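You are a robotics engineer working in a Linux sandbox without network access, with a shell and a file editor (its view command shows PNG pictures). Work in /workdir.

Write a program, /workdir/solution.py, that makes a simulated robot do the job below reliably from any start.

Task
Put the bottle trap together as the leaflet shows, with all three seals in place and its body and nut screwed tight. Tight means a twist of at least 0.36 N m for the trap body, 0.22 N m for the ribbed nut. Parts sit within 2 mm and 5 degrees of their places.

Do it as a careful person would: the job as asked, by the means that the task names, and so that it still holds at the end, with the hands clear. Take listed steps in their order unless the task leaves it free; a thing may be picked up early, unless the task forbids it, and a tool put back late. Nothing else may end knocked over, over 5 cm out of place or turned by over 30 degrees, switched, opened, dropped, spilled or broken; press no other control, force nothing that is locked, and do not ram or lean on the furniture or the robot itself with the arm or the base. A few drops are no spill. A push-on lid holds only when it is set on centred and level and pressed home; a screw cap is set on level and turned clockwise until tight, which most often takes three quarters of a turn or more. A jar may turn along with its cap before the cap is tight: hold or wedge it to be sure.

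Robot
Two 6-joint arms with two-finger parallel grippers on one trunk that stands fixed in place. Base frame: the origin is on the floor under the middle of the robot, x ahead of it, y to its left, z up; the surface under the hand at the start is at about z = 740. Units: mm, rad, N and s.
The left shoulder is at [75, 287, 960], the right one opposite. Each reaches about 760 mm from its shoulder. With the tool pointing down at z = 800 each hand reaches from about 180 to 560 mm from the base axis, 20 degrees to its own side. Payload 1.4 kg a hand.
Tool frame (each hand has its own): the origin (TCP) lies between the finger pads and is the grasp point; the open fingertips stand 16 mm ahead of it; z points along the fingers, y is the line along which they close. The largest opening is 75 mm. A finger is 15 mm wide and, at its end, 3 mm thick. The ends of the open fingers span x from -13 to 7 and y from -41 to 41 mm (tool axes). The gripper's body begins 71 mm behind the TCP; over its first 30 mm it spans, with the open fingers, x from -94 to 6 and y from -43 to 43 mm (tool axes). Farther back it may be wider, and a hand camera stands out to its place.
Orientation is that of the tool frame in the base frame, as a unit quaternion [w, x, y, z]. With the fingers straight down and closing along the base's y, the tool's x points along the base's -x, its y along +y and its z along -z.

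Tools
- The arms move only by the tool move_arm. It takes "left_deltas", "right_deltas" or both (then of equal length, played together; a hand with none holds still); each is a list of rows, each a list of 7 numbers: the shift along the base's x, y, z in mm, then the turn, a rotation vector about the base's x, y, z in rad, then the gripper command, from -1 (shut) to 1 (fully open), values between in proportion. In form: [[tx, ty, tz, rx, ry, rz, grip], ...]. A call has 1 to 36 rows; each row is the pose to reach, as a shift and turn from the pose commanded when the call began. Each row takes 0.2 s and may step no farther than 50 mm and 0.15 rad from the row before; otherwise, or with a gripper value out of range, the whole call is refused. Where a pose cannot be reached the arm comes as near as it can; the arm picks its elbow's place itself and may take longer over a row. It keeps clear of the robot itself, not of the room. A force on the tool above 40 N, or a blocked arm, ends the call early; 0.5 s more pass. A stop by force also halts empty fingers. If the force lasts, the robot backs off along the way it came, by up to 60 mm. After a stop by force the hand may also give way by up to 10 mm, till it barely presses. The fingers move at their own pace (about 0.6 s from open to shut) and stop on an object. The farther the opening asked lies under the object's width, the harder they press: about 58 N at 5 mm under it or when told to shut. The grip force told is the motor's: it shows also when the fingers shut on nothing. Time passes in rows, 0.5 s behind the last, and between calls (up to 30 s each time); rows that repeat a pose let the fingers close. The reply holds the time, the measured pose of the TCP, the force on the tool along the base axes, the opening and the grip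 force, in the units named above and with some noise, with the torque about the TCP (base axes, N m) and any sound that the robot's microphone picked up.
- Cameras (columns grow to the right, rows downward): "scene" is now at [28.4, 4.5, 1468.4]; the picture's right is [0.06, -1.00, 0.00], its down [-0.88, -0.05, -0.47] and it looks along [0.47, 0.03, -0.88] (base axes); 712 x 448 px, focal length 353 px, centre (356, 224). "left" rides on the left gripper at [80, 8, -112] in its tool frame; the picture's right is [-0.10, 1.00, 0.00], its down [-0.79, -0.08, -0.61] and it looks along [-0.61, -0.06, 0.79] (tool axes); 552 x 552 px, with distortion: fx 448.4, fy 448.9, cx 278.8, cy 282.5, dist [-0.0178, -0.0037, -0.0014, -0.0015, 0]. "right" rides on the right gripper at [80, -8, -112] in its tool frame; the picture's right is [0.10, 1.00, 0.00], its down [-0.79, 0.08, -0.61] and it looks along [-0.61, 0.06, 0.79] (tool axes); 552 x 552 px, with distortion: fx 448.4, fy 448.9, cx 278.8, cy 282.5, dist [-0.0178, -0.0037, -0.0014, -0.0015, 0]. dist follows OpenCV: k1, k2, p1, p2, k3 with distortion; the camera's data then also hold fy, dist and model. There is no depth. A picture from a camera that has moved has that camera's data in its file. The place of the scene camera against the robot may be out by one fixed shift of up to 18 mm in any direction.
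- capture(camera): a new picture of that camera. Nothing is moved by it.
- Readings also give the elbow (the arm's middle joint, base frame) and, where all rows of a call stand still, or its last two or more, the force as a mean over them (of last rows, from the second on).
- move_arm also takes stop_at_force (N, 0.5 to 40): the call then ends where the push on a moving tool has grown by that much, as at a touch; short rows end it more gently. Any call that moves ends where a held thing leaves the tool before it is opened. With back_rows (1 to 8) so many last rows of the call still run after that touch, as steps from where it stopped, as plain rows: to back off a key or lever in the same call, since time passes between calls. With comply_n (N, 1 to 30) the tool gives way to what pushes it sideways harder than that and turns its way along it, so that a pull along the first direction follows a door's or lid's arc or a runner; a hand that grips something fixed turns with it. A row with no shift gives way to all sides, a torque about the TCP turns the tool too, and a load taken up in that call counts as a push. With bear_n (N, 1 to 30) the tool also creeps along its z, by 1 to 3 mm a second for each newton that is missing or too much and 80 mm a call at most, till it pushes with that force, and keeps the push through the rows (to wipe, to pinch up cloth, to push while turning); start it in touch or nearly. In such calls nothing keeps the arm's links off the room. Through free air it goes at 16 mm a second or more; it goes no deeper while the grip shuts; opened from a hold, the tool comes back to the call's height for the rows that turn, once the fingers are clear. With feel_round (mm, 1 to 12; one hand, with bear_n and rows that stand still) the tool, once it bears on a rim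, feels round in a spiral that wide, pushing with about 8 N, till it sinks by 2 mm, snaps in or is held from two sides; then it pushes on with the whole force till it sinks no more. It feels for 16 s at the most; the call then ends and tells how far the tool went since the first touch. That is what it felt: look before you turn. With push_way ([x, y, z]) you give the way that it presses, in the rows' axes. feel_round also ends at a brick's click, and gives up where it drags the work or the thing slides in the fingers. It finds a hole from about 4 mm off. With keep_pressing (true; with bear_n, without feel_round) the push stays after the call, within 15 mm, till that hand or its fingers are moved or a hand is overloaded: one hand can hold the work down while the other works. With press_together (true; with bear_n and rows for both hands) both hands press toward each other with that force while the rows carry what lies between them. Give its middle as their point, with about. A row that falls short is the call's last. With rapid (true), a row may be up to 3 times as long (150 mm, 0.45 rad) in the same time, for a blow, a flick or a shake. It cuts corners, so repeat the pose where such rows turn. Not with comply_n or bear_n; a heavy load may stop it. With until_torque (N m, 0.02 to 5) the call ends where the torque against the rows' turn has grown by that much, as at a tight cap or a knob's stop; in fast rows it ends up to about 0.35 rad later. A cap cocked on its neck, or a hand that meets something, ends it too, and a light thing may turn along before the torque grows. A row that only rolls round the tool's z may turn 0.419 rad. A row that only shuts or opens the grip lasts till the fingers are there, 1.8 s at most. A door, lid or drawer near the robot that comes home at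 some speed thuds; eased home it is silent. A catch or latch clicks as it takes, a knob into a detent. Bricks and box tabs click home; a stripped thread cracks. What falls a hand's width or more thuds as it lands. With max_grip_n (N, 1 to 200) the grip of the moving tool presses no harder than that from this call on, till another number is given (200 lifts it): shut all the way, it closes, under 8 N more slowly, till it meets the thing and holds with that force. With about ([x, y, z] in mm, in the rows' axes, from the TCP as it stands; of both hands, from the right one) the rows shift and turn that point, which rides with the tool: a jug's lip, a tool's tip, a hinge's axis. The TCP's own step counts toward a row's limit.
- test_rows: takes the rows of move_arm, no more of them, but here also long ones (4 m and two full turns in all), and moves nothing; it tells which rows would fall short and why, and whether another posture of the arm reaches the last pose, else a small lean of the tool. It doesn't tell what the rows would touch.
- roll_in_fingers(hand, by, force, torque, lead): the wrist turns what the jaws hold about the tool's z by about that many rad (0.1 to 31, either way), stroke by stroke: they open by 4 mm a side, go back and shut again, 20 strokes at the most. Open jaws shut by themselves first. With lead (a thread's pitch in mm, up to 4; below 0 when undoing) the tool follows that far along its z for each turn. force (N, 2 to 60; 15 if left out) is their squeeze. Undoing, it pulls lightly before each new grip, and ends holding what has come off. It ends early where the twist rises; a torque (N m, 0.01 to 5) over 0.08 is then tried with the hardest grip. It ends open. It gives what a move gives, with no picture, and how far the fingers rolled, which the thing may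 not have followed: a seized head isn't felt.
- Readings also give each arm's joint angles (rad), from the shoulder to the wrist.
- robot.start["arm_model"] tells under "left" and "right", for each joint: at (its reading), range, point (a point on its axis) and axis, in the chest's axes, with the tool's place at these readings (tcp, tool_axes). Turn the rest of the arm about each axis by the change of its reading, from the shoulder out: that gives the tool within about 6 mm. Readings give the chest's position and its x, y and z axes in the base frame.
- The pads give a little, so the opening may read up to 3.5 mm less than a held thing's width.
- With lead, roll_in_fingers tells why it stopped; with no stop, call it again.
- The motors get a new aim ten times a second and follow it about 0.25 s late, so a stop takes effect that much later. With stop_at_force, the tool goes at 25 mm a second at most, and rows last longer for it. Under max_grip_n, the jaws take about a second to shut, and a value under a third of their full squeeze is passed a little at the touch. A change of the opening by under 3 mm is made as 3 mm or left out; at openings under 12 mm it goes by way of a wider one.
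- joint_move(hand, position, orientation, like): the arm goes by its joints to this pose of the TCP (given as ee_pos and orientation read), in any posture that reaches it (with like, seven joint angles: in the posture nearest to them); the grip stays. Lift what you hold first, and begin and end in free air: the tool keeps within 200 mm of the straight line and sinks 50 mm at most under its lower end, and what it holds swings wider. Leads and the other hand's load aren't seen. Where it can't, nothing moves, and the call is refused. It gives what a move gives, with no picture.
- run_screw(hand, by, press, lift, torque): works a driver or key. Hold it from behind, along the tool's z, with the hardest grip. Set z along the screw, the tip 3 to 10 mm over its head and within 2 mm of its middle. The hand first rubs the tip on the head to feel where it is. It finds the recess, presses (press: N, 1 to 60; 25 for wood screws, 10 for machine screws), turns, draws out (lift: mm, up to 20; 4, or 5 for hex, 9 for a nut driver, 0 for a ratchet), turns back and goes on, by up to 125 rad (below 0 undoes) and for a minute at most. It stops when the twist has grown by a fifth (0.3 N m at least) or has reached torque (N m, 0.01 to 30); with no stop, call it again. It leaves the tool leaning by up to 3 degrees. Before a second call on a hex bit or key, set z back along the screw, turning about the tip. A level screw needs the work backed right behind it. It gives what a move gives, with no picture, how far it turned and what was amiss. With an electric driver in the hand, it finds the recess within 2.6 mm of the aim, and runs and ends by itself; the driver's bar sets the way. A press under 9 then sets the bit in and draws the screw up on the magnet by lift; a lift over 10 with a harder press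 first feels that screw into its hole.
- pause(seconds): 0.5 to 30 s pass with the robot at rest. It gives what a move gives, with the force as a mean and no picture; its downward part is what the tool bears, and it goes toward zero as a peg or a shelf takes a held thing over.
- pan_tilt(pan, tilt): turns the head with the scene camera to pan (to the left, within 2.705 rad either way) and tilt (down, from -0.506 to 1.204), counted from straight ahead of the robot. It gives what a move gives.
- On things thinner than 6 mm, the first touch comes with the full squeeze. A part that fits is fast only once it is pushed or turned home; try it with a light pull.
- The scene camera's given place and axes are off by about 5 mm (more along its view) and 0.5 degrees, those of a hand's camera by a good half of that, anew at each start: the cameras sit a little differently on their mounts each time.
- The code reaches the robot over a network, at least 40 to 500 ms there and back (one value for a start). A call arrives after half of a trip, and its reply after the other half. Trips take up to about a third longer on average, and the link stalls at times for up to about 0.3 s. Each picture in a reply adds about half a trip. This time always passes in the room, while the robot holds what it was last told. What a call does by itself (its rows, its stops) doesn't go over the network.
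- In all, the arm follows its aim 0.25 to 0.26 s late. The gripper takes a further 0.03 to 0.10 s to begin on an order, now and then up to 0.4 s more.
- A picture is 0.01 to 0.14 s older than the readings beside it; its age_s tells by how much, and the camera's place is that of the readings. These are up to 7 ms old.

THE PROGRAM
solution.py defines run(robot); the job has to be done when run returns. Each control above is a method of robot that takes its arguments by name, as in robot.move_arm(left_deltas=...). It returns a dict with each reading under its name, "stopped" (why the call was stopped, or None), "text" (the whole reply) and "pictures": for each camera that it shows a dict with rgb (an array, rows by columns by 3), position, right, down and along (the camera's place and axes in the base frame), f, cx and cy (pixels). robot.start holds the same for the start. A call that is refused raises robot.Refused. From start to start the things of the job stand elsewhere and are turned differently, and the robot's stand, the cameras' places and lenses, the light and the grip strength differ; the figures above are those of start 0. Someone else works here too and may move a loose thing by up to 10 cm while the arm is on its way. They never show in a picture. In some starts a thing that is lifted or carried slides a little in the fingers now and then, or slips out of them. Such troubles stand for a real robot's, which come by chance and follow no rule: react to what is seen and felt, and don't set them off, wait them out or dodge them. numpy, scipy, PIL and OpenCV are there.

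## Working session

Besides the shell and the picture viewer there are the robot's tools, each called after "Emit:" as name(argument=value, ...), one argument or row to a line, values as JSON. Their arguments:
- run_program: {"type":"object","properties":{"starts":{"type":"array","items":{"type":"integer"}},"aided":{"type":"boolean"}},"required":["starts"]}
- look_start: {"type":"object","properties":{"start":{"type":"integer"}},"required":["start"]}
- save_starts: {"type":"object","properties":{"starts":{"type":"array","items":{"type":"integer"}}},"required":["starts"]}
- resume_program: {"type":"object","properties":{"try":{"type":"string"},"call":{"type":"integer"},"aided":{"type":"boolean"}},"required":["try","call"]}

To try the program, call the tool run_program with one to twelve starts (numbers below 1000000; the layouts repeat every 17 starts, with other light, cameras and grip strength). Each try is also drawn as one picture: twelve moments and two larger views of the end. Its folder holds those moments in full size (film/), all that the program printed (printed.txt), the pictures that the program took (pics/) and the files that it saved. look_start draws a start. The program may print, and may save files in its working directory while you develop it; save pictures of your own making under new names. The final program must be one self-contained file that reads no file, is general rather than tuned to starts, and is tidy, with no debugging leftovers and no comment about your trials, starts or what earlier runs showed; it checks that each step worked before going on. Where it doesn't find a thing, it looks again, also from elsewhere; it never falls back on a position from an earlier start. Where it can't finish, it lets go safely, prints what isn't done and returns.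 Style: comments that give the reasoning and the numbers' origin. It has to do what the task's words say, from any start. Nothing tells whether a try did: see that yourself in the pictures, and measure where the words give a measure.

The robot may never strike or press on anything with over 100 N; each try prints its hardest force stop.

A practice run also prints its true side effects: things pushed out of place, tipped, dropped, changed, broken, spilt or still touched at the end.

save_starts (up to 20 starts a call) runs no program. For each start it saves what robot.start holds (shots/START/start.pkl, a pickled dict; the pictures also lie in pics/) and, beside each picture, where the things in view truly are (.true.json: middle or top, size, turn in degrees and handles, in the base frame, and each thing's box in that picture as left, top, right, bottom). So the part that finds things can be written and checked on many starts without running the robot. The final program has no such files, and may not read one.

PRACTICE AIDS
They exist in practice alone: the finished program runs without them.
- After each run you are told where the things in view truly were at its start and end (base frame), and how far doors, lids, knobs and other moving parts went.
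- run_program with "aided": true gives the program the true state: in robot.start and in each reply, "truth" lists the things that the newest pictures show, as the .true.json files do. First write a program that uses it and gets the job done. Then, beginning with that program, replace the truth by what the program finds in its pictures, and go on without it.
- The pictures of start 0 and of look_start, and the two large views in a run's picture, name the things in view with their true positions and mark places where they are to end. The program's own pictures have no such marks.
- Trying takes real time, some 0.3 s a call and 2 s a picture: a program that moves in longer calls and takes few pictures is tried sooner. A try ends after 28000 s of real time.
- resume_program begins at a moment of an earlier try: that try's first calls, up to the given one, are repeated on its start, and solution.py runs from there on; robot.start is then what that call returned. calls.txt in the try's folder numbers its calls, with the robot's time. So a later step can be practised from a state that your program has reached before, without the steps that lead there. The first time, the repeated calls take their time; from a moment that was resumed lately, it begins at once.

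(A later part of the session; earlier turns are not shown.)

```bash
cd /workdir; sed -n 360,700p src/i_job.py; cat src/j_run.py
```

```text
        self.log("stroke", part.name, hand.name, worth, high, T[:3, 1], T[:3, 2])
        hand.grip, tool = -1.0 if worth > 0 else hand.grip, inv(part.pose()) @ T
        if worth <= 0 or not self.travel(hand, [hand.solve(T @ STANDOFF)], [T]):
            raise Stuck("the %s lies askew and out of reach" % part.name)
        self.watch(hand, top, [T, raised(T, 40)])
        for height in (20, 6):
            self.jolt(part, 1, 1)
            self.look_twice(hand, base, part)
            self.settle(hand, raised(part.pose() @ tool, height), 1.0)
        pressed = raised(part.pose() @ tool, -3)  # about 1 N
        self.glide(hand, pressed, speed=30, free=False)
        draw = np.hypot(*self.placing(part)[:2, 3]) + 3.5  # to the middle, and what the arm's friction swallows
        self.glide(hand, pose(draw * outward * high) @ pressed, speed=30, free=False)
        self.glide(hand, raised(hand.pose(), 40))
        return hand

    # -- Screwing

    def start_thread(self, part):
        """Turn the part by one stroke while leaning on it. The light cup turns along, but by less, so that the thread
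        catches; then all can be lifted by it."""
        grasp = GRASPS[part.name][0]
        arcs = {hand: self.arc(hand, part, part.pose(), grasp.plumb) for hand in self.hands}
        hand = max(self.hands, key=lambda hand: len(arcs[hand]) + 0.005 * hand.side * part.pose()[1, 3])
        if len(arcs[hand]) < 15:
            raise self.hindered(part)
        self.close_in(hand, part, grasp, inv(part.pose()) @ arcs[hand][0], arcs[hand][::8])
        self.clasp(hand, part, grasp, 200)
        stood = self.cup.pose()
        self.pass_to(part, hand)
        q = hand.solve(stood @ clockwise(0.1 * np.arange(len(arcs[hand]))) @ inv(stood) @ hand.pose())
        q = q[hand.kin.leeway(q) > 0.02]
        # The joints are springs: each is aimed as far beyond as its share of 7 N takes.
        aims = q - 7e-3 * hand.kin.jacobian(q)[:, 2] / hand.STIFFNESS
        self.drive({hand: np.vstack([(hand.aim + aims[0]) / 2, aims[0], aims])})
        self.relax(hand)
        self.glide(hand, raised(hand.pose(), 25))
        self.check_thread(hand, stood)

    def check_thread(self, hand, stood):
        """The thread has caught if the cup has risen too from where it stood. Seen from the side, its height is good
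        to 2 mm. If it has risen by less than the hand, the part has slid in the fingers and is put back."""
        part = hand.load
        self.watch(hand, stood[:3, 3] + 40 * Z)
        picture = self.picture(self.other(hand).name)
        self.measure(picture, self.board)
        view, spread = inv(picture.eye.pose()), spread_of((2, 2, 4), 2)
        fit = max((match(picture, self.cup.shape, view @ between(self.cup.pose(), stood, share), spread,
                         self.blockers(view, self.cup)) for share in (0, 0.5, 1)), key=lambda fit: fit.quality)
        seen = inv(view) @ fit.pose if fit.quality > 0.35 else self.cup.pose()
        rose, slid = (seen - stood)[2, 3], (self.cup.pose() - seen)[2, 3]
        self.log("lifted", part.name, fit.quality, rose, slid)
        if rose < 5:
            part.hang(hand, spread_of((0, 0, 3), 0))
            self.cup.reset(GROUND, coaxial(stood, raised(seen, -rose)), spread_of((3, 3, 1), (1, 1, 10)))
        else:
            self.caught.add(part.name)
            part.doubt(spread_of((0, 0, 1.5), 0))
            if slid > 6:
                self.cup.reset(hand, inv(hand.pose()) @ raised(self.cup.pose(), -slid), spread_of(2, 2))
        if part.name == "nut":  # the body has turned along by an unknown angle
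            self.find_outlet([picture, self.picture(hand.name)], ROLLS, -np.inf)
        if rose >= 5 and slid > 6:
            self.set_down(hand, stood)

    def present(self, hand):
        """Hold the assembly aslant before the chest, and take its cup with the other hand."""
        part, other = hand.load, self.other(hand)
        tool = inv(self.cup.pose()) @ hand.pose()
        options = []
        for x, y, z, lean, way in itertools.product((380, 420), (40, 80), (910, 940), (50, 65), (120, 135)):
            T = pose((x, -hand.side * y, z), turn(Z * hand.side * way * DEG) @ turn(Y * lean * DEG))
            arc, holds = self.arc(hand, part, T, tool), T @ HOLD.level
            ease = self.access(other, holds, HOLD.span, 0, self.family(part))
            if len(arc):
                leeway = min(hand.kin.leeway(hand.solve(arc[len(arc) // 2])),
                             other.kin.leeway(other.solve(holds[ease.argmax()])))
                options.append((min(len(arc) / 38, 1) + ease.max() + leeway, arc[0]))
        if not self.travel(hand, [hand.solve(max(options, key=lambda option: option[0])[1])]):
            raise Stuck("no way to hold the trap up")
        holds = self.cup.pose() @ HOLD.level
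        ease = self.access(other, holds, HOLD.span, 0, self.family(part))
        ease += np.minimum(other.kin.leeway(other.solve(holds)), 0.6)
        self.log("station", self.cup.pose()[:3, 3], self.cup.pose()[:3, 2], ease.max())
        self.close_in(other, self.cup, HOLD, HOLD.level[ease.argmax()])
        self.clasp(other, self.cup, HOLD, HOLD.force)
        self.pass_to(self.cup, other)

    def roll_path(self, hand, T, axis, way):
        """Joint angles at every 0.02 rad while the tool turns from pose T about the axis, as far as the wrist goes."""
        q = hand.solve(axis @ clockwise(way * 0.02 * np.arange(300)) @ inv(axis) @ T)
        return q[:20 + np.argmax(hand.kin.leeway(q[20:]) < 0.05)]

    def regrip(self, hand, part):
        """Turn the open hand back and take the part again."""
        grasp = GRASPS[part.name][0]
        self.jolt(self.cup, 1, 4)  # a stroke swings the cup in the other hand's fingers by some degrees
        self.look_twice(hand, self.cup, part)
        path = self.roll_path(hand, coaxial(hand.pose(), part.pose() @ grasp.plumb), part.pose(), -1)
        self.follow({hand: np.vstack([hand.q, path[::4]])})
        self.clasp(hand, part, grasp, 200)

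    def wind(self, hand, part):
        """Turn the part till its twist is reached or the wrist is at its end, and tell which. It runs on till the
        torque rises, and is then tightened in steps, reading the twist at both wrists."""
        axis, wanted = part.pose(), STEPS[part.name].twist
        path = self.roll_path(hand, hand.pose(), axis, 1)
        k, twist = 0, 0.0
        while twist < wanted and k < len(path) - 1:
            if twist < 0.15 and k < len(path) - 6:
                self.drive({hand: path[k + 5::5]}, until_torque=0.2)
                k = np.abs(path[:, 5] - hand.q[5]).argmin()
            # Thread and arms together give way by a radian for 1.6 to 2.5 N m.
            k = min(k + int(np.clip((wanted - twist) / 2.5 / 0.02, 1, 6)), len(path) - 1)
            self.drive({hand: path[[k, k]]})
            twist = (hand.moment - self.other(hand).moment) @ axis[:3, 2] / 2
            self.log("wind", k * 0.02 / DEG, twist, hand.moment @ axis[:3, 2])
        turned = abs(hand.q[5] - path[0, 5])
        part.local = part.local @ pose(-PITCH * turned / (2 * np.pi) * Z, turn(-Z * turned))
        part.doubt(spread_of((0, 0, 0.3), (0, 0, 4)))
        return twist >= wanted

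    def tighten(self, part):
        if not any(hand.load is self.cup for hand in self.hands):
            self.present(self.holder(part))
        hand, keeper = sorted(self.hands, key=lambda hand: hand.load is self.cup)
        for _ in range(8):  # about four strokes are needed
            if not hand.load:
                self.regrip(hand, part)
            if self.wind(hand, part):
                break
            self.unclasp(hand, GRASPS[part.name][0].opening)
        else:
            raise Stuck("the %s does not get tight" % part.name)
        self.relax(hand)
        self.hand_over(keeper)
        # A thread that has been started askew gets tight early.
        self.log("tight", part.name, part.local[:3, 3])
        home = coaxial(part.local, pose(STEPS[part.name].home * Z))
        part.reset(part.parent, home, spread_of((0.3, 0.3, 1.5), (0.3, 0.3, 6)))
        self.look_twice(hand, self.cup, part)
        self.log("home", part.name, part.local[:3, 3])
        if part.local[2, 3] > (home[2, 3] + STEPS[part.name].rest) / 2:
            raise Stuck("the %s binds before it is home" % part.name)
        self.pin(part, part.parent, home, 0.3, 0.3)
        self.tight.add(part.name)

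    # -- The whole

    def take_stock(self):
        """After a mishap: see what the hands still hold."""
        self.take_reply(self.robot.pause(seconds=1))
        dropped = {hand: hand.load for hand in self.hands if hand.load and not hand.holds()}
        for hand in dropped:
            hand.load = None
        for part in dropped.values():
            if self.holder(part):
                self.pass_to(part, self.holder(part))
            else:
                self.lose(part)
        for hand, part in dropped.items():
            self.fingers(hand, GRASPS[part.name][0].opening)

    def find_on_base(self, part):
        """A part that fell on its base may be on its seat, or lean in the mouth with its end 8 mm under the rim."""
        base, step, half = self.base(part), STEPS[part.name], part.shape.half
        hand, pictures = self.look_on(base, 300), []
        self.jolt(base, 4, 0)
        if not any(map(self.look_twice(hand, base).get, self.family(base))):
            raise self.lose(base)
        for each in (hand, self.other(hand)):
            pictures.append(self.picture(each.name))
            pictures[-1].view = inv(each.eye.pose()) @ self.board.pose()
        leans = [np.eye(3)] + [R @ turn(X * tilt * DEG) for tilt in (12, 24, 36, 48) for R in yaws(12)]
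        poses = [pose(step.rest * Z)] + [pose(step.mouths[0] * Z) @ FLIP] * (part.name in ONE_WAY)
        poses += [pose((step.mouths[0] - half) * Z, R) @ pose(max(half - 8, 0) * Z) for R in leans]
        guesses = [Guess(part, coaxial(part.pose(), base.pose() @ T)) for T in poses]
        for picture in pictures + pictures[:1]:
            for guess in guesses:
                self.test(guess, picture, True)
            guesses = sorted(guesses, key=Guess.score)[-8:]
        self.log("on base", part.name, [round(g.score(), 2) for g in guesses], (inv(base.pose()) @ guesses[-1].pose)[:3, 3] - step.rest * Z, (inv(base.pose()) @ guesses[-1].pose)[:2, 2] / DEG)
        if guesses[-1].score() > 0.47:
            self.put_on_map(part, guesses[-1].pose)
        elif part.name == "tube" and self.grey_inside(pictures[0]):
            self.put_on_map(part, base.pose() @ poses[0])
        if part.known and np.linalg.norm(self.placing(part)[:3, 3] - step.rest * Z) < 12 and not self.upside_down(part):
            self.deposit(part)

    def grey_inside(self, picture):
        """Whether the tube is in the body. That makes the mouth 8 % bluer than its rim; empty, it is 10 % redder."""
        body = self.parts["body"]
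        view, circle = inv(picture.eye.pose()) @ body.pose(), ROLLS[:, :3, 0]
        tints = []
        for radii in ((4, 8, 11, 14), (21,)):
            points = np.vstack([r * circle for r in radii]) + body.shape.half * Z
            red, _, blue = picture.colours(picture.project(moved(view, points))).mean(axis=0)
            tints.append(blue / red)
        self.log("tint", tints[0] / tints[1], angle_between(inv(view)[:3, 3] - 41 * Z, Z) / DEG)
        return tints[0] > tints[1]

    def audit(self):
        """A part that two pictures in a row should have shown, and did not, has been moved."""
        for part in self.parts.values():
            if part.misses > 1 and part.known:
                self.log("audit", part.name)
                part.misses = 0
                if part.name in self.loose():
                    self.unchecked.add(part.name)
                else:
                    self.lose(part)

    def recover(self, lost):
        """Find the parts that have not been seen yet, else the first of the lost ones."""
        new, part, body = [part for part in lost if part.lost_at is None], lost[0], self.parts["body"]
        if new:
            return self.find(new)
        if part.name == self.undone()[0] and self.upright():
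            x, y, z = moved(inv(self.base(part).pose()), part.lost_at)
            if np.hypot(x, y) < 60 and z > STEPS[part.name].rest - 10:
                self.find_on_base(part)
        if not part.known:
            self.find([body if part is body.root() else part], part.lost_at)  # the body hides the cup under it
        if part is self.cup and self.loose():
            # A part on a thread is tried by turning it. It covers the others, which stay in unless all falls over.
            if not (self.upright() and any(STEPS[name].twist for name in self.loose())):
                self.unchecked |= self.loose()
            if self.upright():
                self.stands()
        if self.cup.standing and len(lost) == 1 and "nut" not in self.caught:
            self.make_room()

    def make_room(self):
        """Move the tall parts away that have come to stand where the outlet is yet to swing."""
        for part in (self.parts["tube"], self.parts["pipe"]):
            skin = self.skin([part], GROUND)
            near = np.linalg.norm((skin - self.cup.pose()[:3, 3])[:, :2], axis=1) < SWING + 5
            if part.name in self.undone()[1:] and (near & (skin[:, 2] > TALL)).any():
                self.put_aside(part)

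    def put_aside(self, part):
        """Move a part, with what is built on it, to a roomy place."""
        self.put_down()
        handle = self.handle(part)
        stops = self.stops(handle, 4, 0 if part is self.cup else 2)
        plans = self.plans(handle, [handle.pose()], stops, grasps=None)
        plan, stop = max(zip(plans, stops), key=lambda move: move[0].worth)
        self.log("put aside", part.name, plan.ease, stop[:3, 3])
        if plan.ease > 0:
            if part is self.cup:
                self.unchecked |= self.loose()
            self.set_down(self.pick(handle, plan), stop)

    def advance(self):
        """Do the first thing that is still to do."""
        self.audit()
        part = self.parts[self.undone()[0]]
        lost = [other for other in self.parts.values() if other is other.root() and not other.known]
        if not self.leaflet.known:
            self.begin()
        elif lost:
            self.recover(lost)
        elif self.unchecked:
            top = self.parts[max(self.unchecked, key=list(STEPS).index)]
            self.check_seat(self.look_on(top), top)
        elif part.name in self.caught and self.holder(part):
            self.tighten(part)
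        elif not self.cup.standing:
            self.stand_up()
        elif part.parent is self.base(part):
            self.start_thread(part)
        elif self.upside_down(part):
            self.turn_over(part)
            self.put_down()
        else:
            self.put_on(part)

    def put_down(self):
        """Put down whatever is held."""
        for hand in self.hands:
            if hand.load and self.other(hand).load and self.other(hand).load.root() is hand.load:
                self.hand_over(hand)
        for hand in self.hands:
            if hand.load:
                stops = self.stops(hand.load, 14, 4)
                ease = np.array([self.roll_ease(hand, T, 25)[1].max() for T in stops])
                standing = stops[:, 2, 2]  # is better than lying
                self.set_down(hand, stops[np.argmax(np.minimum(ease, 0.1 + 0.4 * standing))])

    def start_afresh(self):
        """Empty the hands, clear the way to what they need next, and think again about where the cup should stand."""
        self.cup.standing = False
        self.put_down()
        self.park(*self.hands)
        part, self.blocked = self.blocked, None
        if part and all(other.known for other in self.parts.values()):
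            spot = (part.pose() @ GRASPS[part.name][0].plumb)[:3, 3]
            gaps = {other: np.linalg.norm(self.skin(self.family(other), GROUND) - spot, axis=1).min()
                    for other in self.parts.values() if other is other.root() and other is not part.root()}
            if min(gaps.values(), default=np.inf) < 130:  # as far as the gripper's body reaches
                self.put_aside(min(gaps, key=gaps.get))

    def let_go(self):
        """The last resort: sink straight down till hand or load nearly touches something, and open."""
        for hand in self.hands:
            if hand.load:
                poses = np.array([raised(hand.pose(), -depth) for depth in range(0, 300, 4)])
                q = hand.solve(poses)
                clear = (self.clearance(hand, q, cargo=self.cargo(hand)) > 0) & (hand.kin.leeway(q) > 0)
                self.glide(hand, poses[max(clear.argmin() - 1, 0)], speed=30)
                self.release(hand)

    def attempt(self, action):
        """Tells whether the action went through. After one that did not, stock is taken first."""
        try:
            if self.shaken:
                self.take_stock()
            self.shaken = False
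            action()
        except (Stuck, self.robot.Refused, ValueError) as mishap:
            print("Mishap:", mishap)
            self.log("TROUBLE", repr(mishap), isinstance(mishap, ValueError) and traceback.format_exc())
            self.shaken = True
        return not self.shaken

    def finish(self):
        """Leave nothing in the hands, and take them away."""
        for part in self.parts.values():
            part.found = True  # nothing more is sought, so what is missing is taken to be where it was last
        if not (self.attempt(self.put_down) or self.attempt(self.put_down)):
            self.attempt(self.let_go)
        self.attempt(lambda: self.park(*self.hands))

    def work(self):
        mishaps = in_a_row = 0
        while self.undone() and mishaps < 15 and self.vain_searches < 3:
            in_a_row = 0 if self.attempt(self.advance) else in_a_row + 1
            mishaps += in_a_row > 0
            if in_a_row and in_a_row % 2 == 0:
                self.attempt(self.start_afresh)
        self.finish()


def run(robot):
    fitter = Fitter(robot)
    fitter.work()
    undone = fitter.undone()
    print("Not done: fitting the " + ", the ".join(undone) if undone else "The trap is assembled and tight.")
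```

```bash
cd /workdir; grep -v "^\[.*\] \(CHECKPOINT\|looks\|outlet\)" runs/061_start171/log.txt | awk -F'[][ ]' '$2>=255 && $2<=330' | cut -c1-260 | head -120
```

```text
[255 589/1002] end tube 1.09 0.45
[255 589/1002] align tube [ 0.1 -0.7 77.8] [ 0.1 -1.1] [-0.1  0.5]
[262 598/1017] end tube 0.57 0.44
[262 598/1017] align tube [-0.1  0.5 77.4] [-0.2  0.5] [ 0.2 -0. ]
[263 602/1020] lower tube 65.2 [ 0.2 -0.5 65.9] [4.7 4.2 2.1]
[264 605/1027] lower tube 2.24 [ 0.4 -1.2  4. ] [-0.7  0.   0.4]
[269 610/1038] seat tube 0.52 [-2.8  0.1  4.8] [-1.8 -0.5]
[269 610/1038] TRUTH cup [351, -5, 777] t0 @269; seal [351, -6, 794] t0 @269; tube [352, -5, 825] t0 @269; cone [307, -134, 763] t0 @269; pipe [436, -248, 791] t0 @269; washer [317, -224, 761] t0 @269; body [361, -14, 836] t0 @269; nut [264, -293, 759] t0 @269
[269 610/1039] plan cone 1.0 right tilt 0.0
[271 616/1043] close in cone 0.93
[273 619/1047] close in cone 0.93
[276 625/1052] clasp cone 5.5 20.0
[278 627/1058] held cone [ 0.8 -0.1 -0.2 -1.8 -0.7 -0.1]
[278 627/1058] carry cone 1.0
[284 643/1083] end cone 1.34 0.29
[284 643/1083] align cone [ 0.8 -1.1 66.6] [ 0.7 -1.1] [0.2 0.5]
[288 649/1093] end cone 0.31 0.27
[288 649/1093] align cone [ 0.2 -0.2 47.9] [ 0.2 -0.3] [-0.3  1. ]
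[289 652/1096] lower cone 42.97 [ 0.6 -0.2 43.5] [1.3 2.4 1.3]
[293 657/1104] clings cone 0.89
[295 657/1108] end cone 6.61 0.32
[295 657/1108] align cone [-1.9  6.3 92.7] [-1.9  6.3] [ 0.1 -0.5]
[302 668/1122] end cone 1.93 0.27
[302 668/1122] align cone [-1.5 -1.2 48.4] [-1.5 -1.3] [-0.4  0.8]
[307 675/1132] wide cone 0.8 0.89 [-0.2  1.5 -0.8  0.8  0.4 -0.3]
[308 675/1134] end cone 3.71 0.29
[308 675/1134] align cone [ 2.6 -1.6 43.3] [ 3.2 -1.9] [-8.3  5.7]
[311 681/1138] wide cone 0.87 0.92 [-0.2  1.9 -0.9  0.6  0.2 -0.7]
[312 681/1140] end cone 3.69 0.3
[312 681/1140] align cone [ 2.6 -1.6 43.5] [ 3.1 -2. ] [-8.4  6. ]
[314 684/1143] wide cone 0.7 0.93 [-0.   1.  -0.8  1.9  0.2 -0.9]
[315 684/1145] end cone 4.32 0.32
[315 684/1145] align cone [ 3.1 -1.9 43.3] [ 3.6 -2.3] [-8.7  6.1]
[320 693/1153] wide cone 0.71 0.92 [-0.   0.9 -0.8  1.9  0.1  1.7]
[321 693/1154] end cone 4.42 0.35
[321 693/1154] align cone [ 3.2 -2.  43.4] [ 3.7 -2.4] [-8.7  6.3]
[327 703/1161] wide cone 0.64 0.91 [ 0.1  1.3 -1.2  2.9  0.2  1.4]
[328 703/1163] end cone 4.6 0.38
[328 703/1163] align cone [ 3.3 -2.1 43.3] [ 3.9 -2.5] [-8.6  6.4]
[329 707/1165] TROUBLE Stuck('the cone could not be centred') False
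[329 707/1165] TRUTH cup [351, -5, 777] t0 @329; seal [351, -6, 794] t0 @329; tube [351, -5, 825] t0 @329; cone [352, -8, 880] t11 @329; pipe [436, -248, 791] t0 @329; washer [317, -224, 761] t0 @329; body [361, -14, 836] t0 @329; nut [264, -293, 759] t0 @329;
[330 708/1166] carry cone 1.0
```

```bash
cd /workdir; grep -n "TROUBLE\|INJECT\|DROP\|drop" runs/061_start174/log.txt | cut -c1-200 | head -30; cat dev/x33.py; cat dev/x35.py; cat dev/lg.sh
```

```text
93:[137 298/548] INJECT body 42 44 [501.5 247.1 842. ] [ 0. -0.  1.]
156:[240 531/980] INJECT cone 11 30 [399.8 -27.1 784.2] [-0. -0.  1.]
158:[242 538/986] TROUBLE Stuck('a part slipped out of the fingers') False
168:[250 551/1001] TROUBLE Stuck('the cone is not where it was') False
179:[259 567/1020] TROUBLE Stuck('the cone is not where it was') False
196:[287 622/1105] TROUBLE Stuck('the cone is not where it was') False
205:[296 643/1141] TROUBLE Stuck('an arm fell short') False
209:[297 645/1143] TROUBLE Stuck('no way to take the cone to its place') False
215:[298 647/1147] TROUBLE Stuck('no way to take the cone to its place') False
219:[299 649/1150] TROUBLE Stuck('no way to take the cone to its place') False
223:[300 650/1152] TROUBLE Stuck('no way to take the cone to its place') False
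229:[301 652/1154] TROUBLE Stuck('no way to take the cone to its place') False
233:[302 654/1156] TROUBLE Stuck('no way to take the cone to its place') False
class Dropper(Dev):
    """lets parts fall now and then"""
    most=10; chance=0.007; left=2; rng=None
    def drive(self,aims,**o):
        if self.rng is None: self.rng=np.random.default_rng(int(abs(self.robot.start['left_ft_force'][0]*100+self.robot.start['left_ee_pos'][0]*1000)))
        held=[h for h in self.hands if h.load]
        if len(held)==1 and held[0] in aims and held[0].load.root().parent is held[0] and self.left and not o and len(aims[held[0]])>3 and held[0].holds():
            h=held[0]
            if self.rng.random()<self.chance*len(aims[h])*(1.6 if len(aims[h])>6 else 0.3)*(2 if h.load.name in('cone','washer','nut','pipe','tube') else 0.7):
                self.left-=1; rows=aims[h]; k=int(self.rng.integers(3,len(rows)+1))
                self.robot.inject=(h.name,(h.width+14)/37.5-1)
                self.log('INJECT',h.load.name,k,len(rows),h.load.pose()[:3,3],h.load.pose()[:3,2])
                Dev.drive(self,{h:np.vstack([rows[:min(k,34)],rows[min(k,34)-1]])}); self.robot.inject=None
                return Dev.drive(self,{h:h.aim[None]})
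        return Dev.drive(self,aims,**o)
class Injector(Recorder):
    inject=None
    def move_arm(s,**kw):
        if s.inject:
            for row in kw[s.inject[0]+'_deltas'][-3:]: row[6]=min(1,s.inject[1])
        try: return Recorder.__getattr__(s,'move_arm')(**kw)
        finally: s.inject=None
Recorder_=Recorder
def run(robot):
    pickle.dump(dict(robot.start),open('start.pkl','wb'))
    guarded(job,Dropper(Injector(robot,1100)))
CASES=[('055_start1',132,None),('052_start157',192,None)]
def run(robot):
    def off(c):
        st=pickle.load(open('/workdir/runs/%s/cp%03d.pkl'%c[:2],'rb'))[0]
        return sum(np.abs(st[h]['q']-np.array(robot.start[h+'_joint angles'])[JOINTS]).sum() for h in('left','right'))
    c=min(CASES,key=off)
    rig=restore(Dev,robot,c[0],c[1]); rig.troubles=0; rig.shaken=True
    guarded(job,rig)
#!/bin/bash
# lg.sh run from to
awk -v a=${2:-0} -v b=${3:-9999} '{ if (match($0,/^\[[0-9]+/)) n=substr($0,2,RLENGTH-1)+0; if (n>=a && n<=b) print }' /workdir/runs/$1/log.txt | grep -v "CHECKPOINT" | cut -c1-${4:-250}
```

```bash
cd /workdir; dev/lg.sh 061_start174 232 299 330; ls runs/061_start174 | head -20; ls runs/061_start171/*.jpg | tail -30
```

```text
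[232 518/963] close in cone 0.91
[234 521/966] close in cone 0.91
[238 530/976] clasp cone 6.2 21.4
[240 531/980] held cone [-0.8 -0.1  2.3  0.2 -3.5  0.7]
[240 531/980] carry cone 1.0
[240 531/980] INJECT cone 11 30 [399.8 -27.1 784.2] [-0. -0.  1.]
   TEXT 241 ['heard: thud']
[242 538/986] TROUBLE Stuck('a part slipped out of the fingers') False
[242 538/986] TRUTH cup [432, 265, 777] t0 @242; seal [432, 265, 794] t0 @242; tube [431, 265, 825] t0 @242; cone [405, 100, 754] t0 @242; pipe [360, 66, 791] t0 @242; washer [388, -110, 761] t0 @242; body [445, 265, 836] t0 @242; nut [316, -46, 759] t0 @242;
[246 543/992] snapshot [  7.1 -84.5  15. ] 370 43 left
[246 543/992] found cone 0.92 [-15.  -47.1   2.8] [-0.1  0.1 10. ] [(0.54, 'cone')]
[246 543/992] TRUTH cup [432, 265, 777] t0 @246; seal [432, 265, 794] t0 @246; tube [431, 265, 825] t0 @246; cone [405, 100, 754] t0 @246; pipe [360, 66, 791] t0 @246; washer [388, -110, 761] t0 @246; body [445, 265, 836] t0 @246; nut [316, -46, 759] t0 @246;
[246 543/993] plan cone 1.0 left tilt 0.0
[248 548/997] close in cone 0.71
[250 551/1001] close in cone None
[250 551/1001] TROUBLE Stuck('the cone is not where it was') False
[250 551/1001] TRUTH cup [432, 265, 777] t0 @250; seal [432, 265, 794] t0 @250; tube [431, 265, 825] t0 @250; cone [405, 100, 754] t0 @250; pipe [360, 66, 791] t0 @250; washer [388, -110, 761] t0 @250; body [445, 265, 836] t0 @250; nut [316, -46, 759] t0 @250;
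[253 556/1007] snapshot [ 29.7 -85.   15. ] 370 43 left
[255 560/1012] snapshot [-56.4 -11.5  15. ] 370 11 left
[255 560/1012] found cone 0.84 [-15.6 -48.1   4.5] [ 0.3 -0.2 10. ] [(0.73, 'cone')]
[255 560/1012] TRUTH cup [432, 265, 777] t0 @255; seal [432, 265, 794] t0 @255; tube [431, 265, 825] t0 @255; cone [405, 100, 754] t0 @255; pipe [360, 66, 791] t0 @255; washer [388, -110, 761] t0 @255; body [445, 265, 836] t0 @255; nut [316, -46, 759] t0 @255;
[255 560/1012] plan cone 1.0 left tilt 0.0
[257 564/1017] close in cone 0.85
[259 567/1020] close in cone None
[259 567/1020] TROUBLE Stuck('the cone is not where it was') False
[259 567/1020] TRUTH cup [432, 265, 777] t0 @259; seal [432, 265, 794] t0 @259; tube [431, 265, 825] t0 @259; cone [405, 100, 754] t0 @259; pipe [360, 66, 791] t0 @259; washer [388, -110, 761] t0 @259; body [445, 265, 836] t0 @259; nut [316, -46, 759] t0 @259;
[262 572/1026] snapshot [ 29.6 -84.4  15. ] 370 43 left
[264 576/1031] snapshot [-59.5  29.   15. ] 370 11 left
[264 576/1031] found cone 0.86 [-15.6 -47.9   9.9] [ 1.4  0.4 -9.9] [(0.84, 'cone')]
[264 576/1031] TRUTH cup [432, 265, 777] t0 @264; seal [432, 265, 794] t0 @264; tube [431, 265, 825] t0 @264; cone [405, 100, 754] t0 @264; pipe [360, 66, 791] t0 @264; washer [388, -110, 761] t0 @264; body [445, 265, 836] t0 @264; nut [316, -46, 759] t0 @264;
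[266 580/1037] close in cone 0.78
[268 583/1041] close in cone 0.75
[271 589/1049] clasp cone 6.4 41.4
[273 591/1054] held cone [ 1.  -0.4  1.1 -0.2 -3.3  1.2]
[273 591/1054] turn over cone 200 1.0
[277 603/1077] close in cone 0.48
[279 606/1084] wide cone 0.3 0.45 [ -1.   -4.7  10.3   6.9 -14.2  12.2]
[279 606/1084] close in cone 0.45
[285 618/1100] clasp cone 0.0 13.4
[287 622/1105] TROUBLE Stuck('the cone is not where it was') False
[287 622/1105] TRUTH cup [432, 265, 777] t0 @287; seal [432, 265, 794] t0 @287; tube [431, 265, 825] t0 @287; cone [345, 8, 906] t71 @287; pipe [360, 66, 791] t0 @287; washer [388, -110, 761] t0 @287; body [445, 265, 836] t0 @287; nut [316, -46, 759] t0 @287;
[288 623/1108] turn over cone 200 1.0
[293 637/1131] wide cone 0.51 0.6 [-0.2  1.  -0.   9.   2.4 -1.4]
[293 637/1131] close in cone 0.6
[295 640/1137] wide cone 0.29 0.49 [ 1.6  1.3 15.  -6.  17.  -3.1]
[295 640/1137] close in cone 0.49
   TEXT 296 ["right hand out of reach, approached as far as the arm can: row 4 (row 4: the arm would meet the robot's body; short by 4.0 mm and 0.07 rad)"]
[296 643/1141] TROUBLE Stuck('an arm fell short') False
[296 643/1141] TRUTH cup [432, 265, 777] t0 @296; seal [432, 265, 794] t0 @296; tube [431, 265, 825] t0 @296; cone [295, 108, 906] t58 @296; pipe [360, 66, 791] t0 @296; washer [388, -110, 761] t0 @296; body [445, 265, 836] t0 @296; nut [316, -46, 759] t0 @296;
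[297 645/1143] carry cone -0.9
[297 645/1143] TROUBLE Stuck('no way to take the cone to its place') False
[297 645/1143] TRUTH cup [432, 265, 777] t0 @297; seal [432, 265, 794] t0 @297; tube [431, 265, 825] t0 @297; cone [295, 108, 906] t58 @297; pipe [360, 66, 791] t0 @297; washer [388, -110, 761] t0 @297; body [445, 265, 836] t0 @297; nut [316, -46, 759] t0 @297;
[298 647/1147] TRUTH cup [432, 265, 777] t0 @298; seal [432, 265, 794] t0 @298; tube [431, 265, 825] t0 @298; cone [295, 108, 906] t58 @298; pipe [360, 66, 791] t0 @298; washer [388, -110, 761] t0 @298; body [445, 265, 836] t0 @298; nut [316, -46, 759] t0 @298;
[298 647/1147] carry cone -5.1
[298 647/1147] TROUBLE Stuck('no way to take the cone to its place') False
[298 647/1147] TRUTH cup [432, 265, 777] t0 @298; seal [432, 265, 794] t0 @298; tube [431, 265, 825] t0 @298; cone [295, 108, 906] t58 @298; pipe [360, 66, 791] t0 @298; washer [388, -110, 761] t0 @298; body [445, 265, 836] t0 @298; nut [316, -46, 759] t0 @298;
[299 649/1150] carry cone -5.1
[299 649/1150] TROUBLE Stuck('no way to take the cone to its place') False
[299 649/1150] TRUTH cup [432, 265, 777] t0 @299; seal [432, 265, 794] t0 @299; tube [431, 265, 825] t0 @299; cone [295, 108, 906] t58 @299; pipe [360, 66, 791] t0 @299; washer [388, -110, 761] t0 @299; body [445, 265, 836] t0 @299; nut [316, -46, 759] t0 @299;
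calls.txt
cp011.pkl
cp036.pkl
cp052.pkl
cp079.pkl
cp130.pkl
cp143.pkl
cp180.pkl
cp188.pkl
cp229.pkl
cp242.pkl
cp246.pkl
cp250.pkl
cp255.pkl
cp259.pkl
cp264.pkl
cp287.pkl
cp296.pkl
cp297.pkl
cp298.pkl
runs/061_start171/o254.jpg
runs/061_start171/o255.jpg
runs/061_start171/o261.jpg
runs/061_start171/o262.jpg
runs/061_start171/o268.jpg
runs/061_start171/o269.jpg
runs/061_start171/o271.jpg
runs/061_start171/o273.jpg
runs/061_start171/o278.jpg
runs/061_start171/o281.jpg
runs/061_start171/o283.jpg
runs/061_start171/o284.jpg
runs/061_start171/o287.jpg
runs/061_start171/o288.jpg
runs/061_start171/o294.jpg
runs/061_start171/o295.jpg
runs/061_start171/o301.jpg
runs/061_start171/o302.jpg
runs/061_start171/o307.jpg
runs/061_start171/o308.jpg
runs/061_start171/o311.jpg
runs/061_start171/o312.jpg
runs/061_start171/o314.jpg
runs/061_start171/o315.jpg
runs/061_start171/o320.jpg
runs/061_start171/o321.jpg
runs/061_start171/o327.jpg
runs/061_start171/o328.jpg
runs/061_start171/o332.jpg
runs/061_start171/o336.jpg
```

```bash
cd /workdir; cat src/f_rig.py; cat src/d_arm.py
```

```text
# ---------------------------------------------------------------------------------------------------------------
# Moving and looking.

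def paced(q, poses, shift, angle):
    """Rows along a fine path of joint angles, with steps up to shift (mm) and angle (rad), easing in and out."""
    steps = np.array([gap(a, b) for a, b in zip(poses[:-1], poses[1:])])
    way = np.r_[0, np.cumsum(np.maximum(np.linalg.norm(steps[:, :3], axis=1) / shift,
                                        np.linalg.norm(steps[:, 3:], axis=1) / angle) + 1e-6)]
    count, speeds = 1, np.zeros(1)
    while speeds.sum() < way[-1]:
        k = np.arange(count)  # no step under 2 mm: the arm does not answer to very small ones
        speeds, count = np.clip(np.minimum((k + 1) / 2.5, (count - k - 0.5) / 3), min(1, 2.2 / shift), 1), count + 1
    marks = np.cumsum(speeds) / speeds.sum() * way[-1]
    return np.stack([np.interp(marks, way, column) for column in q.T], axis=1)


def admissible(hand, rows):
    """Rows of joint aims within the joints' ranges, with steps split that are over the 50 mm or 0.15 rad allowed."""
    rows = np.vstack([hand.aim, np.clip(rows, *(hand.kin.range + [0.01, -0.01]).T)])
    poses = hand.kin.forward(rows)[0]
    counts = [int(max(np.linalg.norm(step[:3]) / 47, np.linalg.norm(step[3:]) / 0.143)) + 1
              for step in map(gap, poses, poses[1:])]
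    rows = np.vstack([np.linspace(a, b, count + 1)[1:] for a, b, count in zip(rows, rows[1:], counts)])
    return rows if max(counts) == 1 else admissible(hand, rows)


class Rig:
    """The robot with what it knows of itself and of the room."""
    # Boxes round the plate that carries the arms, their two turrets, and the head's mast, as the cameras show them.
    STAND = [((-300, -440, 795), (170, 440, 865)), ((25, 237, 860), (125, 337, 1000)),
             ((25, -337, 860), (125, -237, 1000)), ((-20, -50, 0), (90, 50, 1500))]
    WALL = 505.0, 380.0  # how far to the right of the board's middle, and of the robot's, it is free

    def __init__(self, robot):
        self.robot, self.world = robot, Filter()
        self.hands = [Hand(self.world, name, robot.start) for name in ("left", "right")]
        self.eyes = {hand.name: hand.eye for hand in self.hands}
        self.eyes["scene"] = Frame(self.world, GROUND, np.eye(4), np.zeros((6, 6)))
        self.board, self.leaflet = Thing(self.world, "board", BOARD), Thing(self.world, "leaflet", LEAFLET)
        self.parts = {name: Thing(self.world, name, shape) for name, shape in PARTS.items()}

    def other(self, hand):
        return self.hands[hand is self.hands[0]]

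    def family(self, part):
        """The part and all that is built together with it."""
        return [other for other in self.parts.values() if other.root() is part.root()]

    def skin(self, parts, frame):
        """Points on these parts, in the frame's axes."""
        skins = [moved(inv(frame.pose()) @ part.pose(), part.shape.skin) for part in parts]
        return np.vstack([np.zeros((0, 3)), *skins])

    def cargo(self, hand):
        """Points on what the hand carries, in tool axes."""
        return self.skin([part for part in self.parts.values() if part.root().parent is hand], hand)

    # -- Room

    def distance(self, points, but=()):
        """From points to the furniture, the robot's stand and the things that lie about."""
        near = [points[..., 2] - TABLE, *(box_distance(points, *box) for box in self.STAND)]
        if self.board.known:
            near.append(np.maximum(self.WALL[0] - moved(inv(self.board.pose()), points)[..., 0],
                                   self.WALL[1] + points[..., 1]))
        # A part that is missing may be standing anywhere.
        near += [points[..., 2] - BOARD_TOP - np.ptp(self.skin(self.family(part), part)[:, 2])
                 for part in self.parts.values() if not part.known and part not in but]
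        near = np.min(near, axis=0)
        for thing in [self.board, self.leaflet, *self.parts.values()]:
            if thing.known and thing not in but and thing.root().parent is GROUND:
                local = moved(inv(thing.pose()), points)
                # Only points that can come nearer than 40 mm matter.
                close = (local[..., 2] < 55 if thing is self.board else local[..., 1] > -90 if thing is self.leaflet
                         else np.sum(local ** 2, axis=-1) < (thing.shape.reach + 90) ** 2)
                near[close] = np.minimum(near[close], thing.shape.distance(local[close]))
        return near

    def clearance(self, hand, q, opening=None, cargo=np.zeros((0, 3)), but=()):
        centres, radii = hand.balls(q, hand.opening if opening is None else opening, cargo)
        return (self.distance(centres, but) - radii).min(axis=-1)

    def gaps_to_other(self, hand, centres, radii, stance=None):
        """From balls of one arm to the other arm, as it stands or at these joint angles."""
        other = self.other(hand)
        theirs, large = other.balls(other.q if stance is None else stance, other.opening, self.cargo(other))
        squares = np.sum(centres ** 2, axis=-1)[..., None] + np.sum(theirs ** 2, axis=-1) - 2 * centres @ theirs.T
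        return (np.sqrt(np.maximum(squares, 0)) - large).min(axis=-1) - radii

    def apart(self, hand, q, stance=None):
        return self.gaps_to_other(hand, *hand.balls(q, hand.opening, self.cargo(hand)), stance).min(axis=-1)

    # -- Moving

    def take_reply(self, reply):
        for hand in self.hands:
            hand.read(reply)
        self.reply = reply

    def drive(self, aims, **options):
        """Send rows of joint aims ({hand: rows}) as tool poses. Returns why it stopped early, if it did."""
        aims = {hand: admissible(hand, rows) for hand, rows in aims.items()}
        count = max(len(rows) for rows in aims.values())
        aims = {hand: np.vstack([rows] + [rows[-1]] * (count - len(rows))) for hand, rows in aims.items()}
        for part in np.array_split(np.arange(count), -(-count // 36)):
            deltas = {}
            for hand, rows in aims.items():
                start, spin, deltas[hand.name + "_deltas"] = hand.kin.forward(hand.aim)[0], np.zeros(3), []
                for T in hand.kin.forward(rows[part])[0]:
                    short = Rotation.from_matrix(T[:3, :3] @ start[:3, :3].T).as_rotvec()
                    spin = min(short, short - 2 * np.pi * unit(short), key=lambda v: np.linalg.norm(v - spin))
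                    deltas[hand.name + "_deltas"].append(np.r_[T[:3, 3] - start[:3, 3], spin, hand.grip].tolist())
            self.take_reply(self.robot.move_arm(**deltas, **options))
            # A row that falls short ends the call too. After either kind of stop the arms aim where they are.
            stopped = "an arm fell short" if "out of reach" in self.reply["text"] else self.reply["stopped"]
            for hand in self.hands:
                hand.aim = hand.q if stopped else aims[hand][part[-1]] if hand in aims else hand.aim
            if any(hand.load and not hand.holds() for hand in self.hands) or "left the tool" in self.reply["text"]:
                raise Stuck("a part slipped out of the fingers")
            if stopped:
                return stopped

    def follow(self, paths, shift=42.0, angle=0.135, free=True):
        """Move along fine paths of joint angles ({hand: path}). Each joint's aim leads it by what friction holds
        it back. Where a move through free air ends off its goal, as under a load, that is booked to the last aim, from
        which the next move is reckoned: little of a small miss, which is mostly chance, and most of a large one."""
        aims = {}
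        for hand, path in paths.items():
            rows, aims[hand] = paced(path, hand.kin.forward(path)[0], shift, angle), []
            for step, row in zip(np.diff(np.vstack([hand.q, rows]), axis=0), rows):
                hand.way = np.clip(hand.way + step / (0.15 * DEG), -1, 1)
                aims[hand].append(row + hand.way * hand.FRICTION)
        stopped = self.drive(aims)
        if stopped:
            raise Stuck(stopped)
        for hand, path in paths.items():
            miss = np.linalg.norm((hand.poses(path[-1]) - hand.pose())[:3, 3])
            if free and miss < 25:  # more than that is an obstacle
                hand.aim = hand.aim + np.clip(miss / 6, 0.3, 0.8) * (0.6 if shift > 20 else 1) * (hand.q - path[-1])

    def line(self, hand, *goals):
        """Joint angles along straight lines through these true tool poses."""
        ends = [hand.pose(), *goals]
        path = hand.solve(np.array([between(a, b, share) for a, b in zip(ends[:-1], ends[1:])
                                    for share in np.linspace(0, 1, 12)]))
        if hand.kin.leeway(path, 0.3).min() < -0.06:
            raise Stuck("a straight move leaves the reach of the arm")
        return path

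    def glide(self, hand, *goals, speed=60.0, free=True):
        self.follow({hand: self.line(hand, *goals)}, speed * 0.2, min(0.13, speed * 0.002), free)

    def route(self, hand, goal):
        """A smooth path to these joint angles that keeps clear of everything, or None. It is a Bezier curve in
        joint space; its inner points are the ends raised, and then scattered more and more."""
        cargo, random = self.cargo(hand), np.random.default_rng(0)
        t = np.linspace(0, 1, 41)[:, None]
        weights = np.hstack([(1 - t) ** 3, 3 * t * (1 - t) ** 2, 3 * t * t * (1 - t), t ** 3])
        ends = np.array([hand.q, goal])
        ups = np.array([np.linalg.lstsq(hand.kin.jacobian(q) * np.r_[1, 1, 1, 50, 50, 50][:, None], np.r_[Z, 0, 0, 0],
                                        rcond=None)[0] for q in ends])
        for scatter in (0, 0.15, 0.3, 0.5, 0.7):
            heights = np.array(list(itertools.product((0, 60, 130, 220), repeat=2)))[..., None]
            inner = ends + np.diff(ends, axis=0) * [[1], [-1]] * (heights == 0) / 3 + heights * ups
            inner = np.repeat(inner, 3 if scatter else 1, axis=0)
            inner = inner + scatter * random.standard_normal(inner.shape)
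            paths = weights @ np.concatenate([np.tile(hand.q, (len(inner), 1, 1)), inner,
                                              np.tile(goal, (len(inner), 1, 1))], axis=1)
            paths = paths[hand.kin.leeway(paths).min(axis=1) >= min(0.02, hand.kin.leeway(ends).min() - 0.005)]
            for path in paths[np.argsort(np.linalg.norm(np.diff(paths, axis=1), axis=2).sum(axis=1))]:
                # 25 mm to spare on the way, for the arm cuts corners; near its ends no less than it has there.
                centres, radii = hand.balls(path, max(hand.opening, 37.5 * (hand.grip + 1)), cargo)
                have = np.minimum(self.distance(centres) - radii, self.gaps_to_other(hand, centres, radii) - 15)
                need = np.min([np.minimum(have[k], 12) - 1 + 0.12 * np.linalg.norm(centres - centres[k], axis=-1)
                               for k in (0, -1)], axis=0)
                if (have >= np.minimum(need, 25)).all():
                    return path

    def travel(self, hand, goals, then=(), first=True):
        """Go to the first of these joint angles to which there is a way, and tell whether there was one. If this arm
        comes first, the other gives way where it would hinder that or the poses to follow."""
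        for goal in goals:
            needs = np.array([goal, *(hand.solve(T) for T in then)])
            path = self.route(hand, goal) if not first or self.apart(hand, needs).min() > 40 else None
            if path is None and first and self.park(self.other(hand)):
                path = self.route(hand, goal)
            if path is not None:
                self.follow({hand: path})
                return True
        return self.park(hand) and self.travel(hand, goals, then, first)  # from its own side more ways are open

    def park(self, *hands):
        """Move arms out to their own sides, where they hide nothing from the head. Tells whether any moved."""
        goals = {hand: hand.solve(pose([250, 30 + hand.side * 330, 990], DOWN)) for hand in hands}
        paths = {hand: self.route(hand, goal) for hand, goal in goals.items() if np.abs(goal - hand.q).max() > 0.1}
        paths = {hand: path for hand, path in paths.items() if path is not None}
        if paths:
            self.follow(paths)
        return bool(paths)

    def relax(self, hand):
        """Aim the joints where they are, so that the arm does not spring when it is let go."""
        hand.way = np.zeros(6)
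        self.drive({hand: np.array([hand.q] * 2)})

    def fingers(self, hand, opening, **options):
        hand.grip = float(np.clip(opening / 37.5 - 1, -1, 1))
        return self.drive({hand: hand.aim[None]}, **options)

    # -- Looking

    def picture(self, camera):
        """A new picture, with the arms masked out."""
        data = self.robot.capture(camera=camera)["pictures"][camera]
        if camera == "scene":  # the task gives its place as off by up to 18 + 5 mm and half a degree
            self.eyes[camera].reset(GROUND, camera_pose(data), spread_of(10, 0.5))
        picture = Picture(data)
        picture.camera, picture.eye = camera, self.eyes[camera]
        self.mask(picture)
        return picture

    def mask(self, picture):
        view = inv(picture.eye.pose())
        facing = self.hands[0].pose()[:3, 2] @ self.hands[1].pose()[:3, 2] < -0.5
        for hand in self.hands:
            gripper, links = hand.hulls()
            # What one hand holds out to the other is seen in front of its arm.
            depth = (view @ hand.load.pose())[2, 3] + 10 if facing and hand.load else np.inf
            for points in gripper + ([] if hand.name == picture.camera else links):
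                if hand.name == picture.camera or moved(view, points)[:, 2].min() < depth:
                    picture.cover(moved(view, points), 4)

    def blockers(self, view, but):
        return [(part.shape, view @ part.pose()) for part in self.parts.values() if part.known and part is not but]

    def jolt(self, part, shift, degrees):
        """The part may have moved by about this much, with all that is built together with it."""
        root = part.root()
        if root.standing:
            root.doubt(spread_of((shift, shift, 0), (0, 0, 2 * degrees)))
        else:
            lever = adjoint(inv(root.pose()) @ part.pose())
            root.doubt(lever @ spread_of(shift, degrees) @ lever.T)

    def fit(self, picture, thing):
        """The thing's best fit near its expected place, and the error that even a perfect one has."""
        prior, spread = self.world.expect(thing, picture.eye)
        # The outlines are good to 0.2 mm; on a part that is half a degree, and half a percent of its distance.
        floor = spread_of(0.2, 0.1 if thing is self.board else 0.5)
        if thing is not self.board:
            floor[:3, :3] += np.outer(*[0.005 * inv(prior)[:3, 3]] * 2)
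        return match(picture, thing.shape, prior, spread + floor, self.blockers(inv(picture.eye.pose()), thing)), floor

    def measure(self, picture, thing, least=0.35, seek=False):
        """Fit a thing to the picture and take that in. Returns its quality, or None if it is not in view. With seek,
        a poor fit, or one over five standard deviations off, is tried again as if the thing had been pushed."""
        if not thing.known:
            return None
        fit, floor = self.fit(picture, thing)
        if fit.count < 20 or fit.share < 0.15:
            return None
        if seek and (fit.quality < 0.5 or fit.surprise > 25):
            before = self.world.cov.copy()
            self.jolt(thing, 5, 8)
            wide = self.fit(picture, thing)[0]
            if wide.share > 0.3 and wide.quality > np.clip(fit.quality + 0.12, 0.42, 0.55):
                self.log("wide", thing.name, fit.quality, wide.quality, gap(fit.pose, wide.pose) / SS)
                fit = wide
            else:
                self.world.cov = before
        if fit.quality > 0.4:  # a thing in full view never fits worse than that
            thing.misses = 0
        elif fit.quality < 0.3 and fit.share > 0.6:
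            thing.misses += 1
        if fit.quality < least or fit.surprise > 25:
            return 0.0
        self.world.observe(thing, picture.eye, fit.pose, fit.info, fit.pull, floor)
        return fit.quality

    def outlet_evidence(self, picture, roll):
        """How far a picture bears out the body's outlet, turned by this roll. Each of its edge points counts for it if
        it fits better than by chance, which is 0.3, and against it if not; hidden ones say nothing."""
        body, view = self.parts["body"], inv(picture.eye.pose())
        T = view @ body.pose() @ roll
        fit = Fit(picture, body.shape, T, T, spread_of(1.5, (2, 2, 6)), self.blockers(view, body))
        return np.sum(fit.borne_out[fit.points[:, 0] > body.shape.radius + 1] - 0.3)

    def find_outlet(self, pictures, rolls, least):
        """Turn the body on the map by the best of these rolls, if the evidence for it is enough."""
        body, scores = self.parts["body"], [sum(self.outlet_evidence(one, roll) for one in pictures) for roll in rolls]
        self.log("outlet", np.argmax(scores), len(rolls), np.sort(scores)[-3:])
        if max(scores) > least:
            body.local = body.local @ rolls[np.argmax(scores)]
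            body.doubt(spread_of(0, (0, 0, 8)))

    def look(self, camera, *things):
        """Take a picture and measure the board, these things, and the others that are in view."""
        picture = self.picture(camera)
        self.measure(picture, self.board)
        # A fit hardly follows the body's turn, so that is sought within 60 degrees whenever the outlet is missed.
        if self.parts["body"].known and self.outlet_evidence(picture, np.eye(4)) < 0:
            self.find_outlet([picture], ROLLS[np.arange(-4, 5)], 10)
        seen = {thing: self.measure(picture, thing, seek=True) for thing in things}
        return {part: seen[part] if part in seen else self.measure(picture, part, 0.5) for part in self.parts.values()}

    def calibrate_mounts(self):
        """The fingers in the first pictures tell where each camera sits on its hand."""
        for hand in self.hands:
            prior, spread = self.world.expect(hand, hand.eye)
            fit = match(Picture(self.robot.start["pictures"][hand.name]), Fingers(hand.opening), prior, spread)
            if fit.quality > 0.5:
                self.world.observe(hand, hand.eye, fit.pose, fit.info, fit.pull, spread_of(0.3, 0.2))


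# ---------------------------------------------------------------------------------------------------------------
# The arms' kinematics.

DOWN = np.diag([-1.0, 1.0, -1.0])  # fingers straight down, closing along the base's y
JOINTS = [0, 1, 3, 4, 5, 6]        # the readings list seven joints; the third does not exist


class Kinematics:
    """A turret, three parallel pitch joints, and two wrist joints whose axes meet in a hub."""
    SQUARE = np.array([0, 0, 1, 1, 1, 0]) * np.pi / 2  # here all axes lie along the base's and the tool is DOWN

    def __init__(self, model, chest):
        self.range = np.array(model["range"])[JOINTS]
        self.at, self.points = np.array(model["at"])[JOINTS], np.array(model["point"])[JOINTS] + chest
        self.axes, self.tool = unit(np.array(model["axis"])[JOINTS]), pose(np.add(model["tcp"], chest))
        tool, points, axes = self.forward(self.SQUARE)
        # Keep the model in its square posture, without the rounding errors that would spoil the inverse.
        self.at, self.points, self.axes, self.tool = self.SQUARE, points, axes.round(), pose(tool[:3, 3], DOWN)
        self.points[:, 1] = self.tool[1, 3] = points[:, 1].mean()
        self.points[5, 2] = points[4, 2]
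        self.signs = self.axes.sum(axis=1)

    def forward(self, q):
        """Tool poses, joint points and joint axes for joint angles (..., 6)."""
        change = (np.asarray(q) - self.at)[..., None, None]
        cross = np.cross(np.eye(3), self.axes[:, None])
        turns = np.eye(3) + np.sin(change) * cross + (1 - np.cos(change)) * (cross @ cross)
        links = np.zeros(turns.shape[:-2] + (4, 4))
        links[..., :3, :3], links[..., 3, 3] = turns, 1
        links[..., :3, 3] = self.points - (turns @ self.points[..., None])[..., 0]
        for k in range(1, 6):
            links[..., k, :, :] = links[..., k - 1, :, :] @ links[..., k, :, :]
        points = (links[..., :3, :3] @ self.points[..., None])[..., 0] + links[..., :3, 3]
        return links[..., 5, :, :] @ self.tool, points, (links[..., :3, :3] @ self.axes[..., None])[..., 0]

    def inverse(self, T):
        """Joint angles (elbow up) for tool poses (..., 4, 4); out of reach, the elbow is beyond its range."""
        turret, shoulder, elbow, wrist, _, hub = self.points
        R = T[..., :3, :3] @ DOWN
        out = T[..., :3, 3] + R @ (hub - self.tool[:3, 3]) - turret
        yaw = np.arctan2(out[..., 1], out[..., 0])
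        c, s = np.cos(yaw)[..., None], np.sin(yaw)[..., None]
        ahead, aside = c * R[..., 0, :] + s * R[..., 1, :], c * R[..., 1, :] - s * R[..., 0, :]
        pitch = np.arctan2(ahead[..., 2], R[..., 2, 2])
        lean, roll = -np.arcsin(np.clip(aside[..., 2], -1, 1)), np.arctan2(aside[..., 0], aside[..., 1])
        # In the arm's plane a vector is the complex number z + ix, and a pitch turns it by that angle.
        upper, fore, neck, start = (v[2] + 1j * v[0] for v in (elbow - shoulder, wrist - elbow, wrist - hub,
                                                               shoulder - turret))
        span = out[..., 2] + 1j * np.hypot(out[..., 0], out[..., 1]) + neck * np.exp(1j * pitch) - start
        bend = np.arccos(np.clip((abs(span) ** 2 - abs(upper) ** 2 - abs(fore) ** 2) / (2 * abs(upper * fore)), -1, 1))
        second = bend - np.angle(fore / upper)
        first = np.angle(span / (upper + fore * np.exp(1j * second)))
        q = self.SQUARE + self.signs * np.stack([yaw, first, second, pitch - first - second, lean, roll], axis=-1)
        q[..., 2] = np.where(bend > 0, q[..., 2], -1)
        return q

    def leeway(self, q, caution=1.0):
        """How far the joints are from their ends, a stretched elbow and an aligned wrist; negative beyond them."""
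        low, high = self.range.T + caution * np.array([[0, 0, 0.45, 0, 0.35, 0], [0, 0, 0, 0, -0.35, 0]])
        return np.minimum(q - low, high - q).min(axis=-1)

    def jacobian(self, q):
        """The tool's shift and turn (base axes) per turn of each joint."""
        tool, points, axes = self.forward(q)
        return np.concatenate([np.cross(axes, tool[..., None, :3, 3] - points), axes], axis=-1).swapaxes(-1, -2)

    def weight(self, q):
        """Roughly the torque (N m) of the arm's weight on each joint: 15 N at the elbow, 10 at wrist and hand."""
        tool, points, axes = self.forward(q)
        masses = [(points[..., 2, :], [0, 15, 0, 0, 0, 0]), (points[..., 3, :], [0, 10, 10, 0, 0, 0]),
                  (points[..., 5, :] + 60 * tool[..., :3, 2], [0, 10, 10, 10, 10, 0])]
        return sum(np.sum(np.cross(at[..., None, :] - points, -Z) * axes, axis=-1) * load for at, load in masses) / 1000


def gripper_balls(opening):
    """Balls (x, y, z, radius) in tool axes that fill the fingers, the gripper's body and the camera."""
    rows = [(14.5, 1.5, (-5.5, 0, 5.5)), (7, 2.2, (-11, -3, 5)), (-3, 3, (-20, -8, 4)), (-13, 4, (-27, -12, 3)),
            (-25, 6, (-34, -16, 1)), (-38, 9, (-42, -22, -2)), (-54, 14, (-35, -7)), (-58, 10, (-84, -60))]
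    fingers = [(x, side * (opening / 2 + r), z, r) for side in (1, -1) for z, r, xs in rows for x in xs]
    body = [(x, y, -82, 22) for x in (-72, -44, -16) for y in (-28, 0, 28)] + [(-44, 0, z, 33) for z in (-110, -140)]
    camera = [(x, 0, -125, 14) for x in (5, 30, 55)] + [(86, 0, -120, 27)]
    return np.array(fingers + body + camera, float)
```

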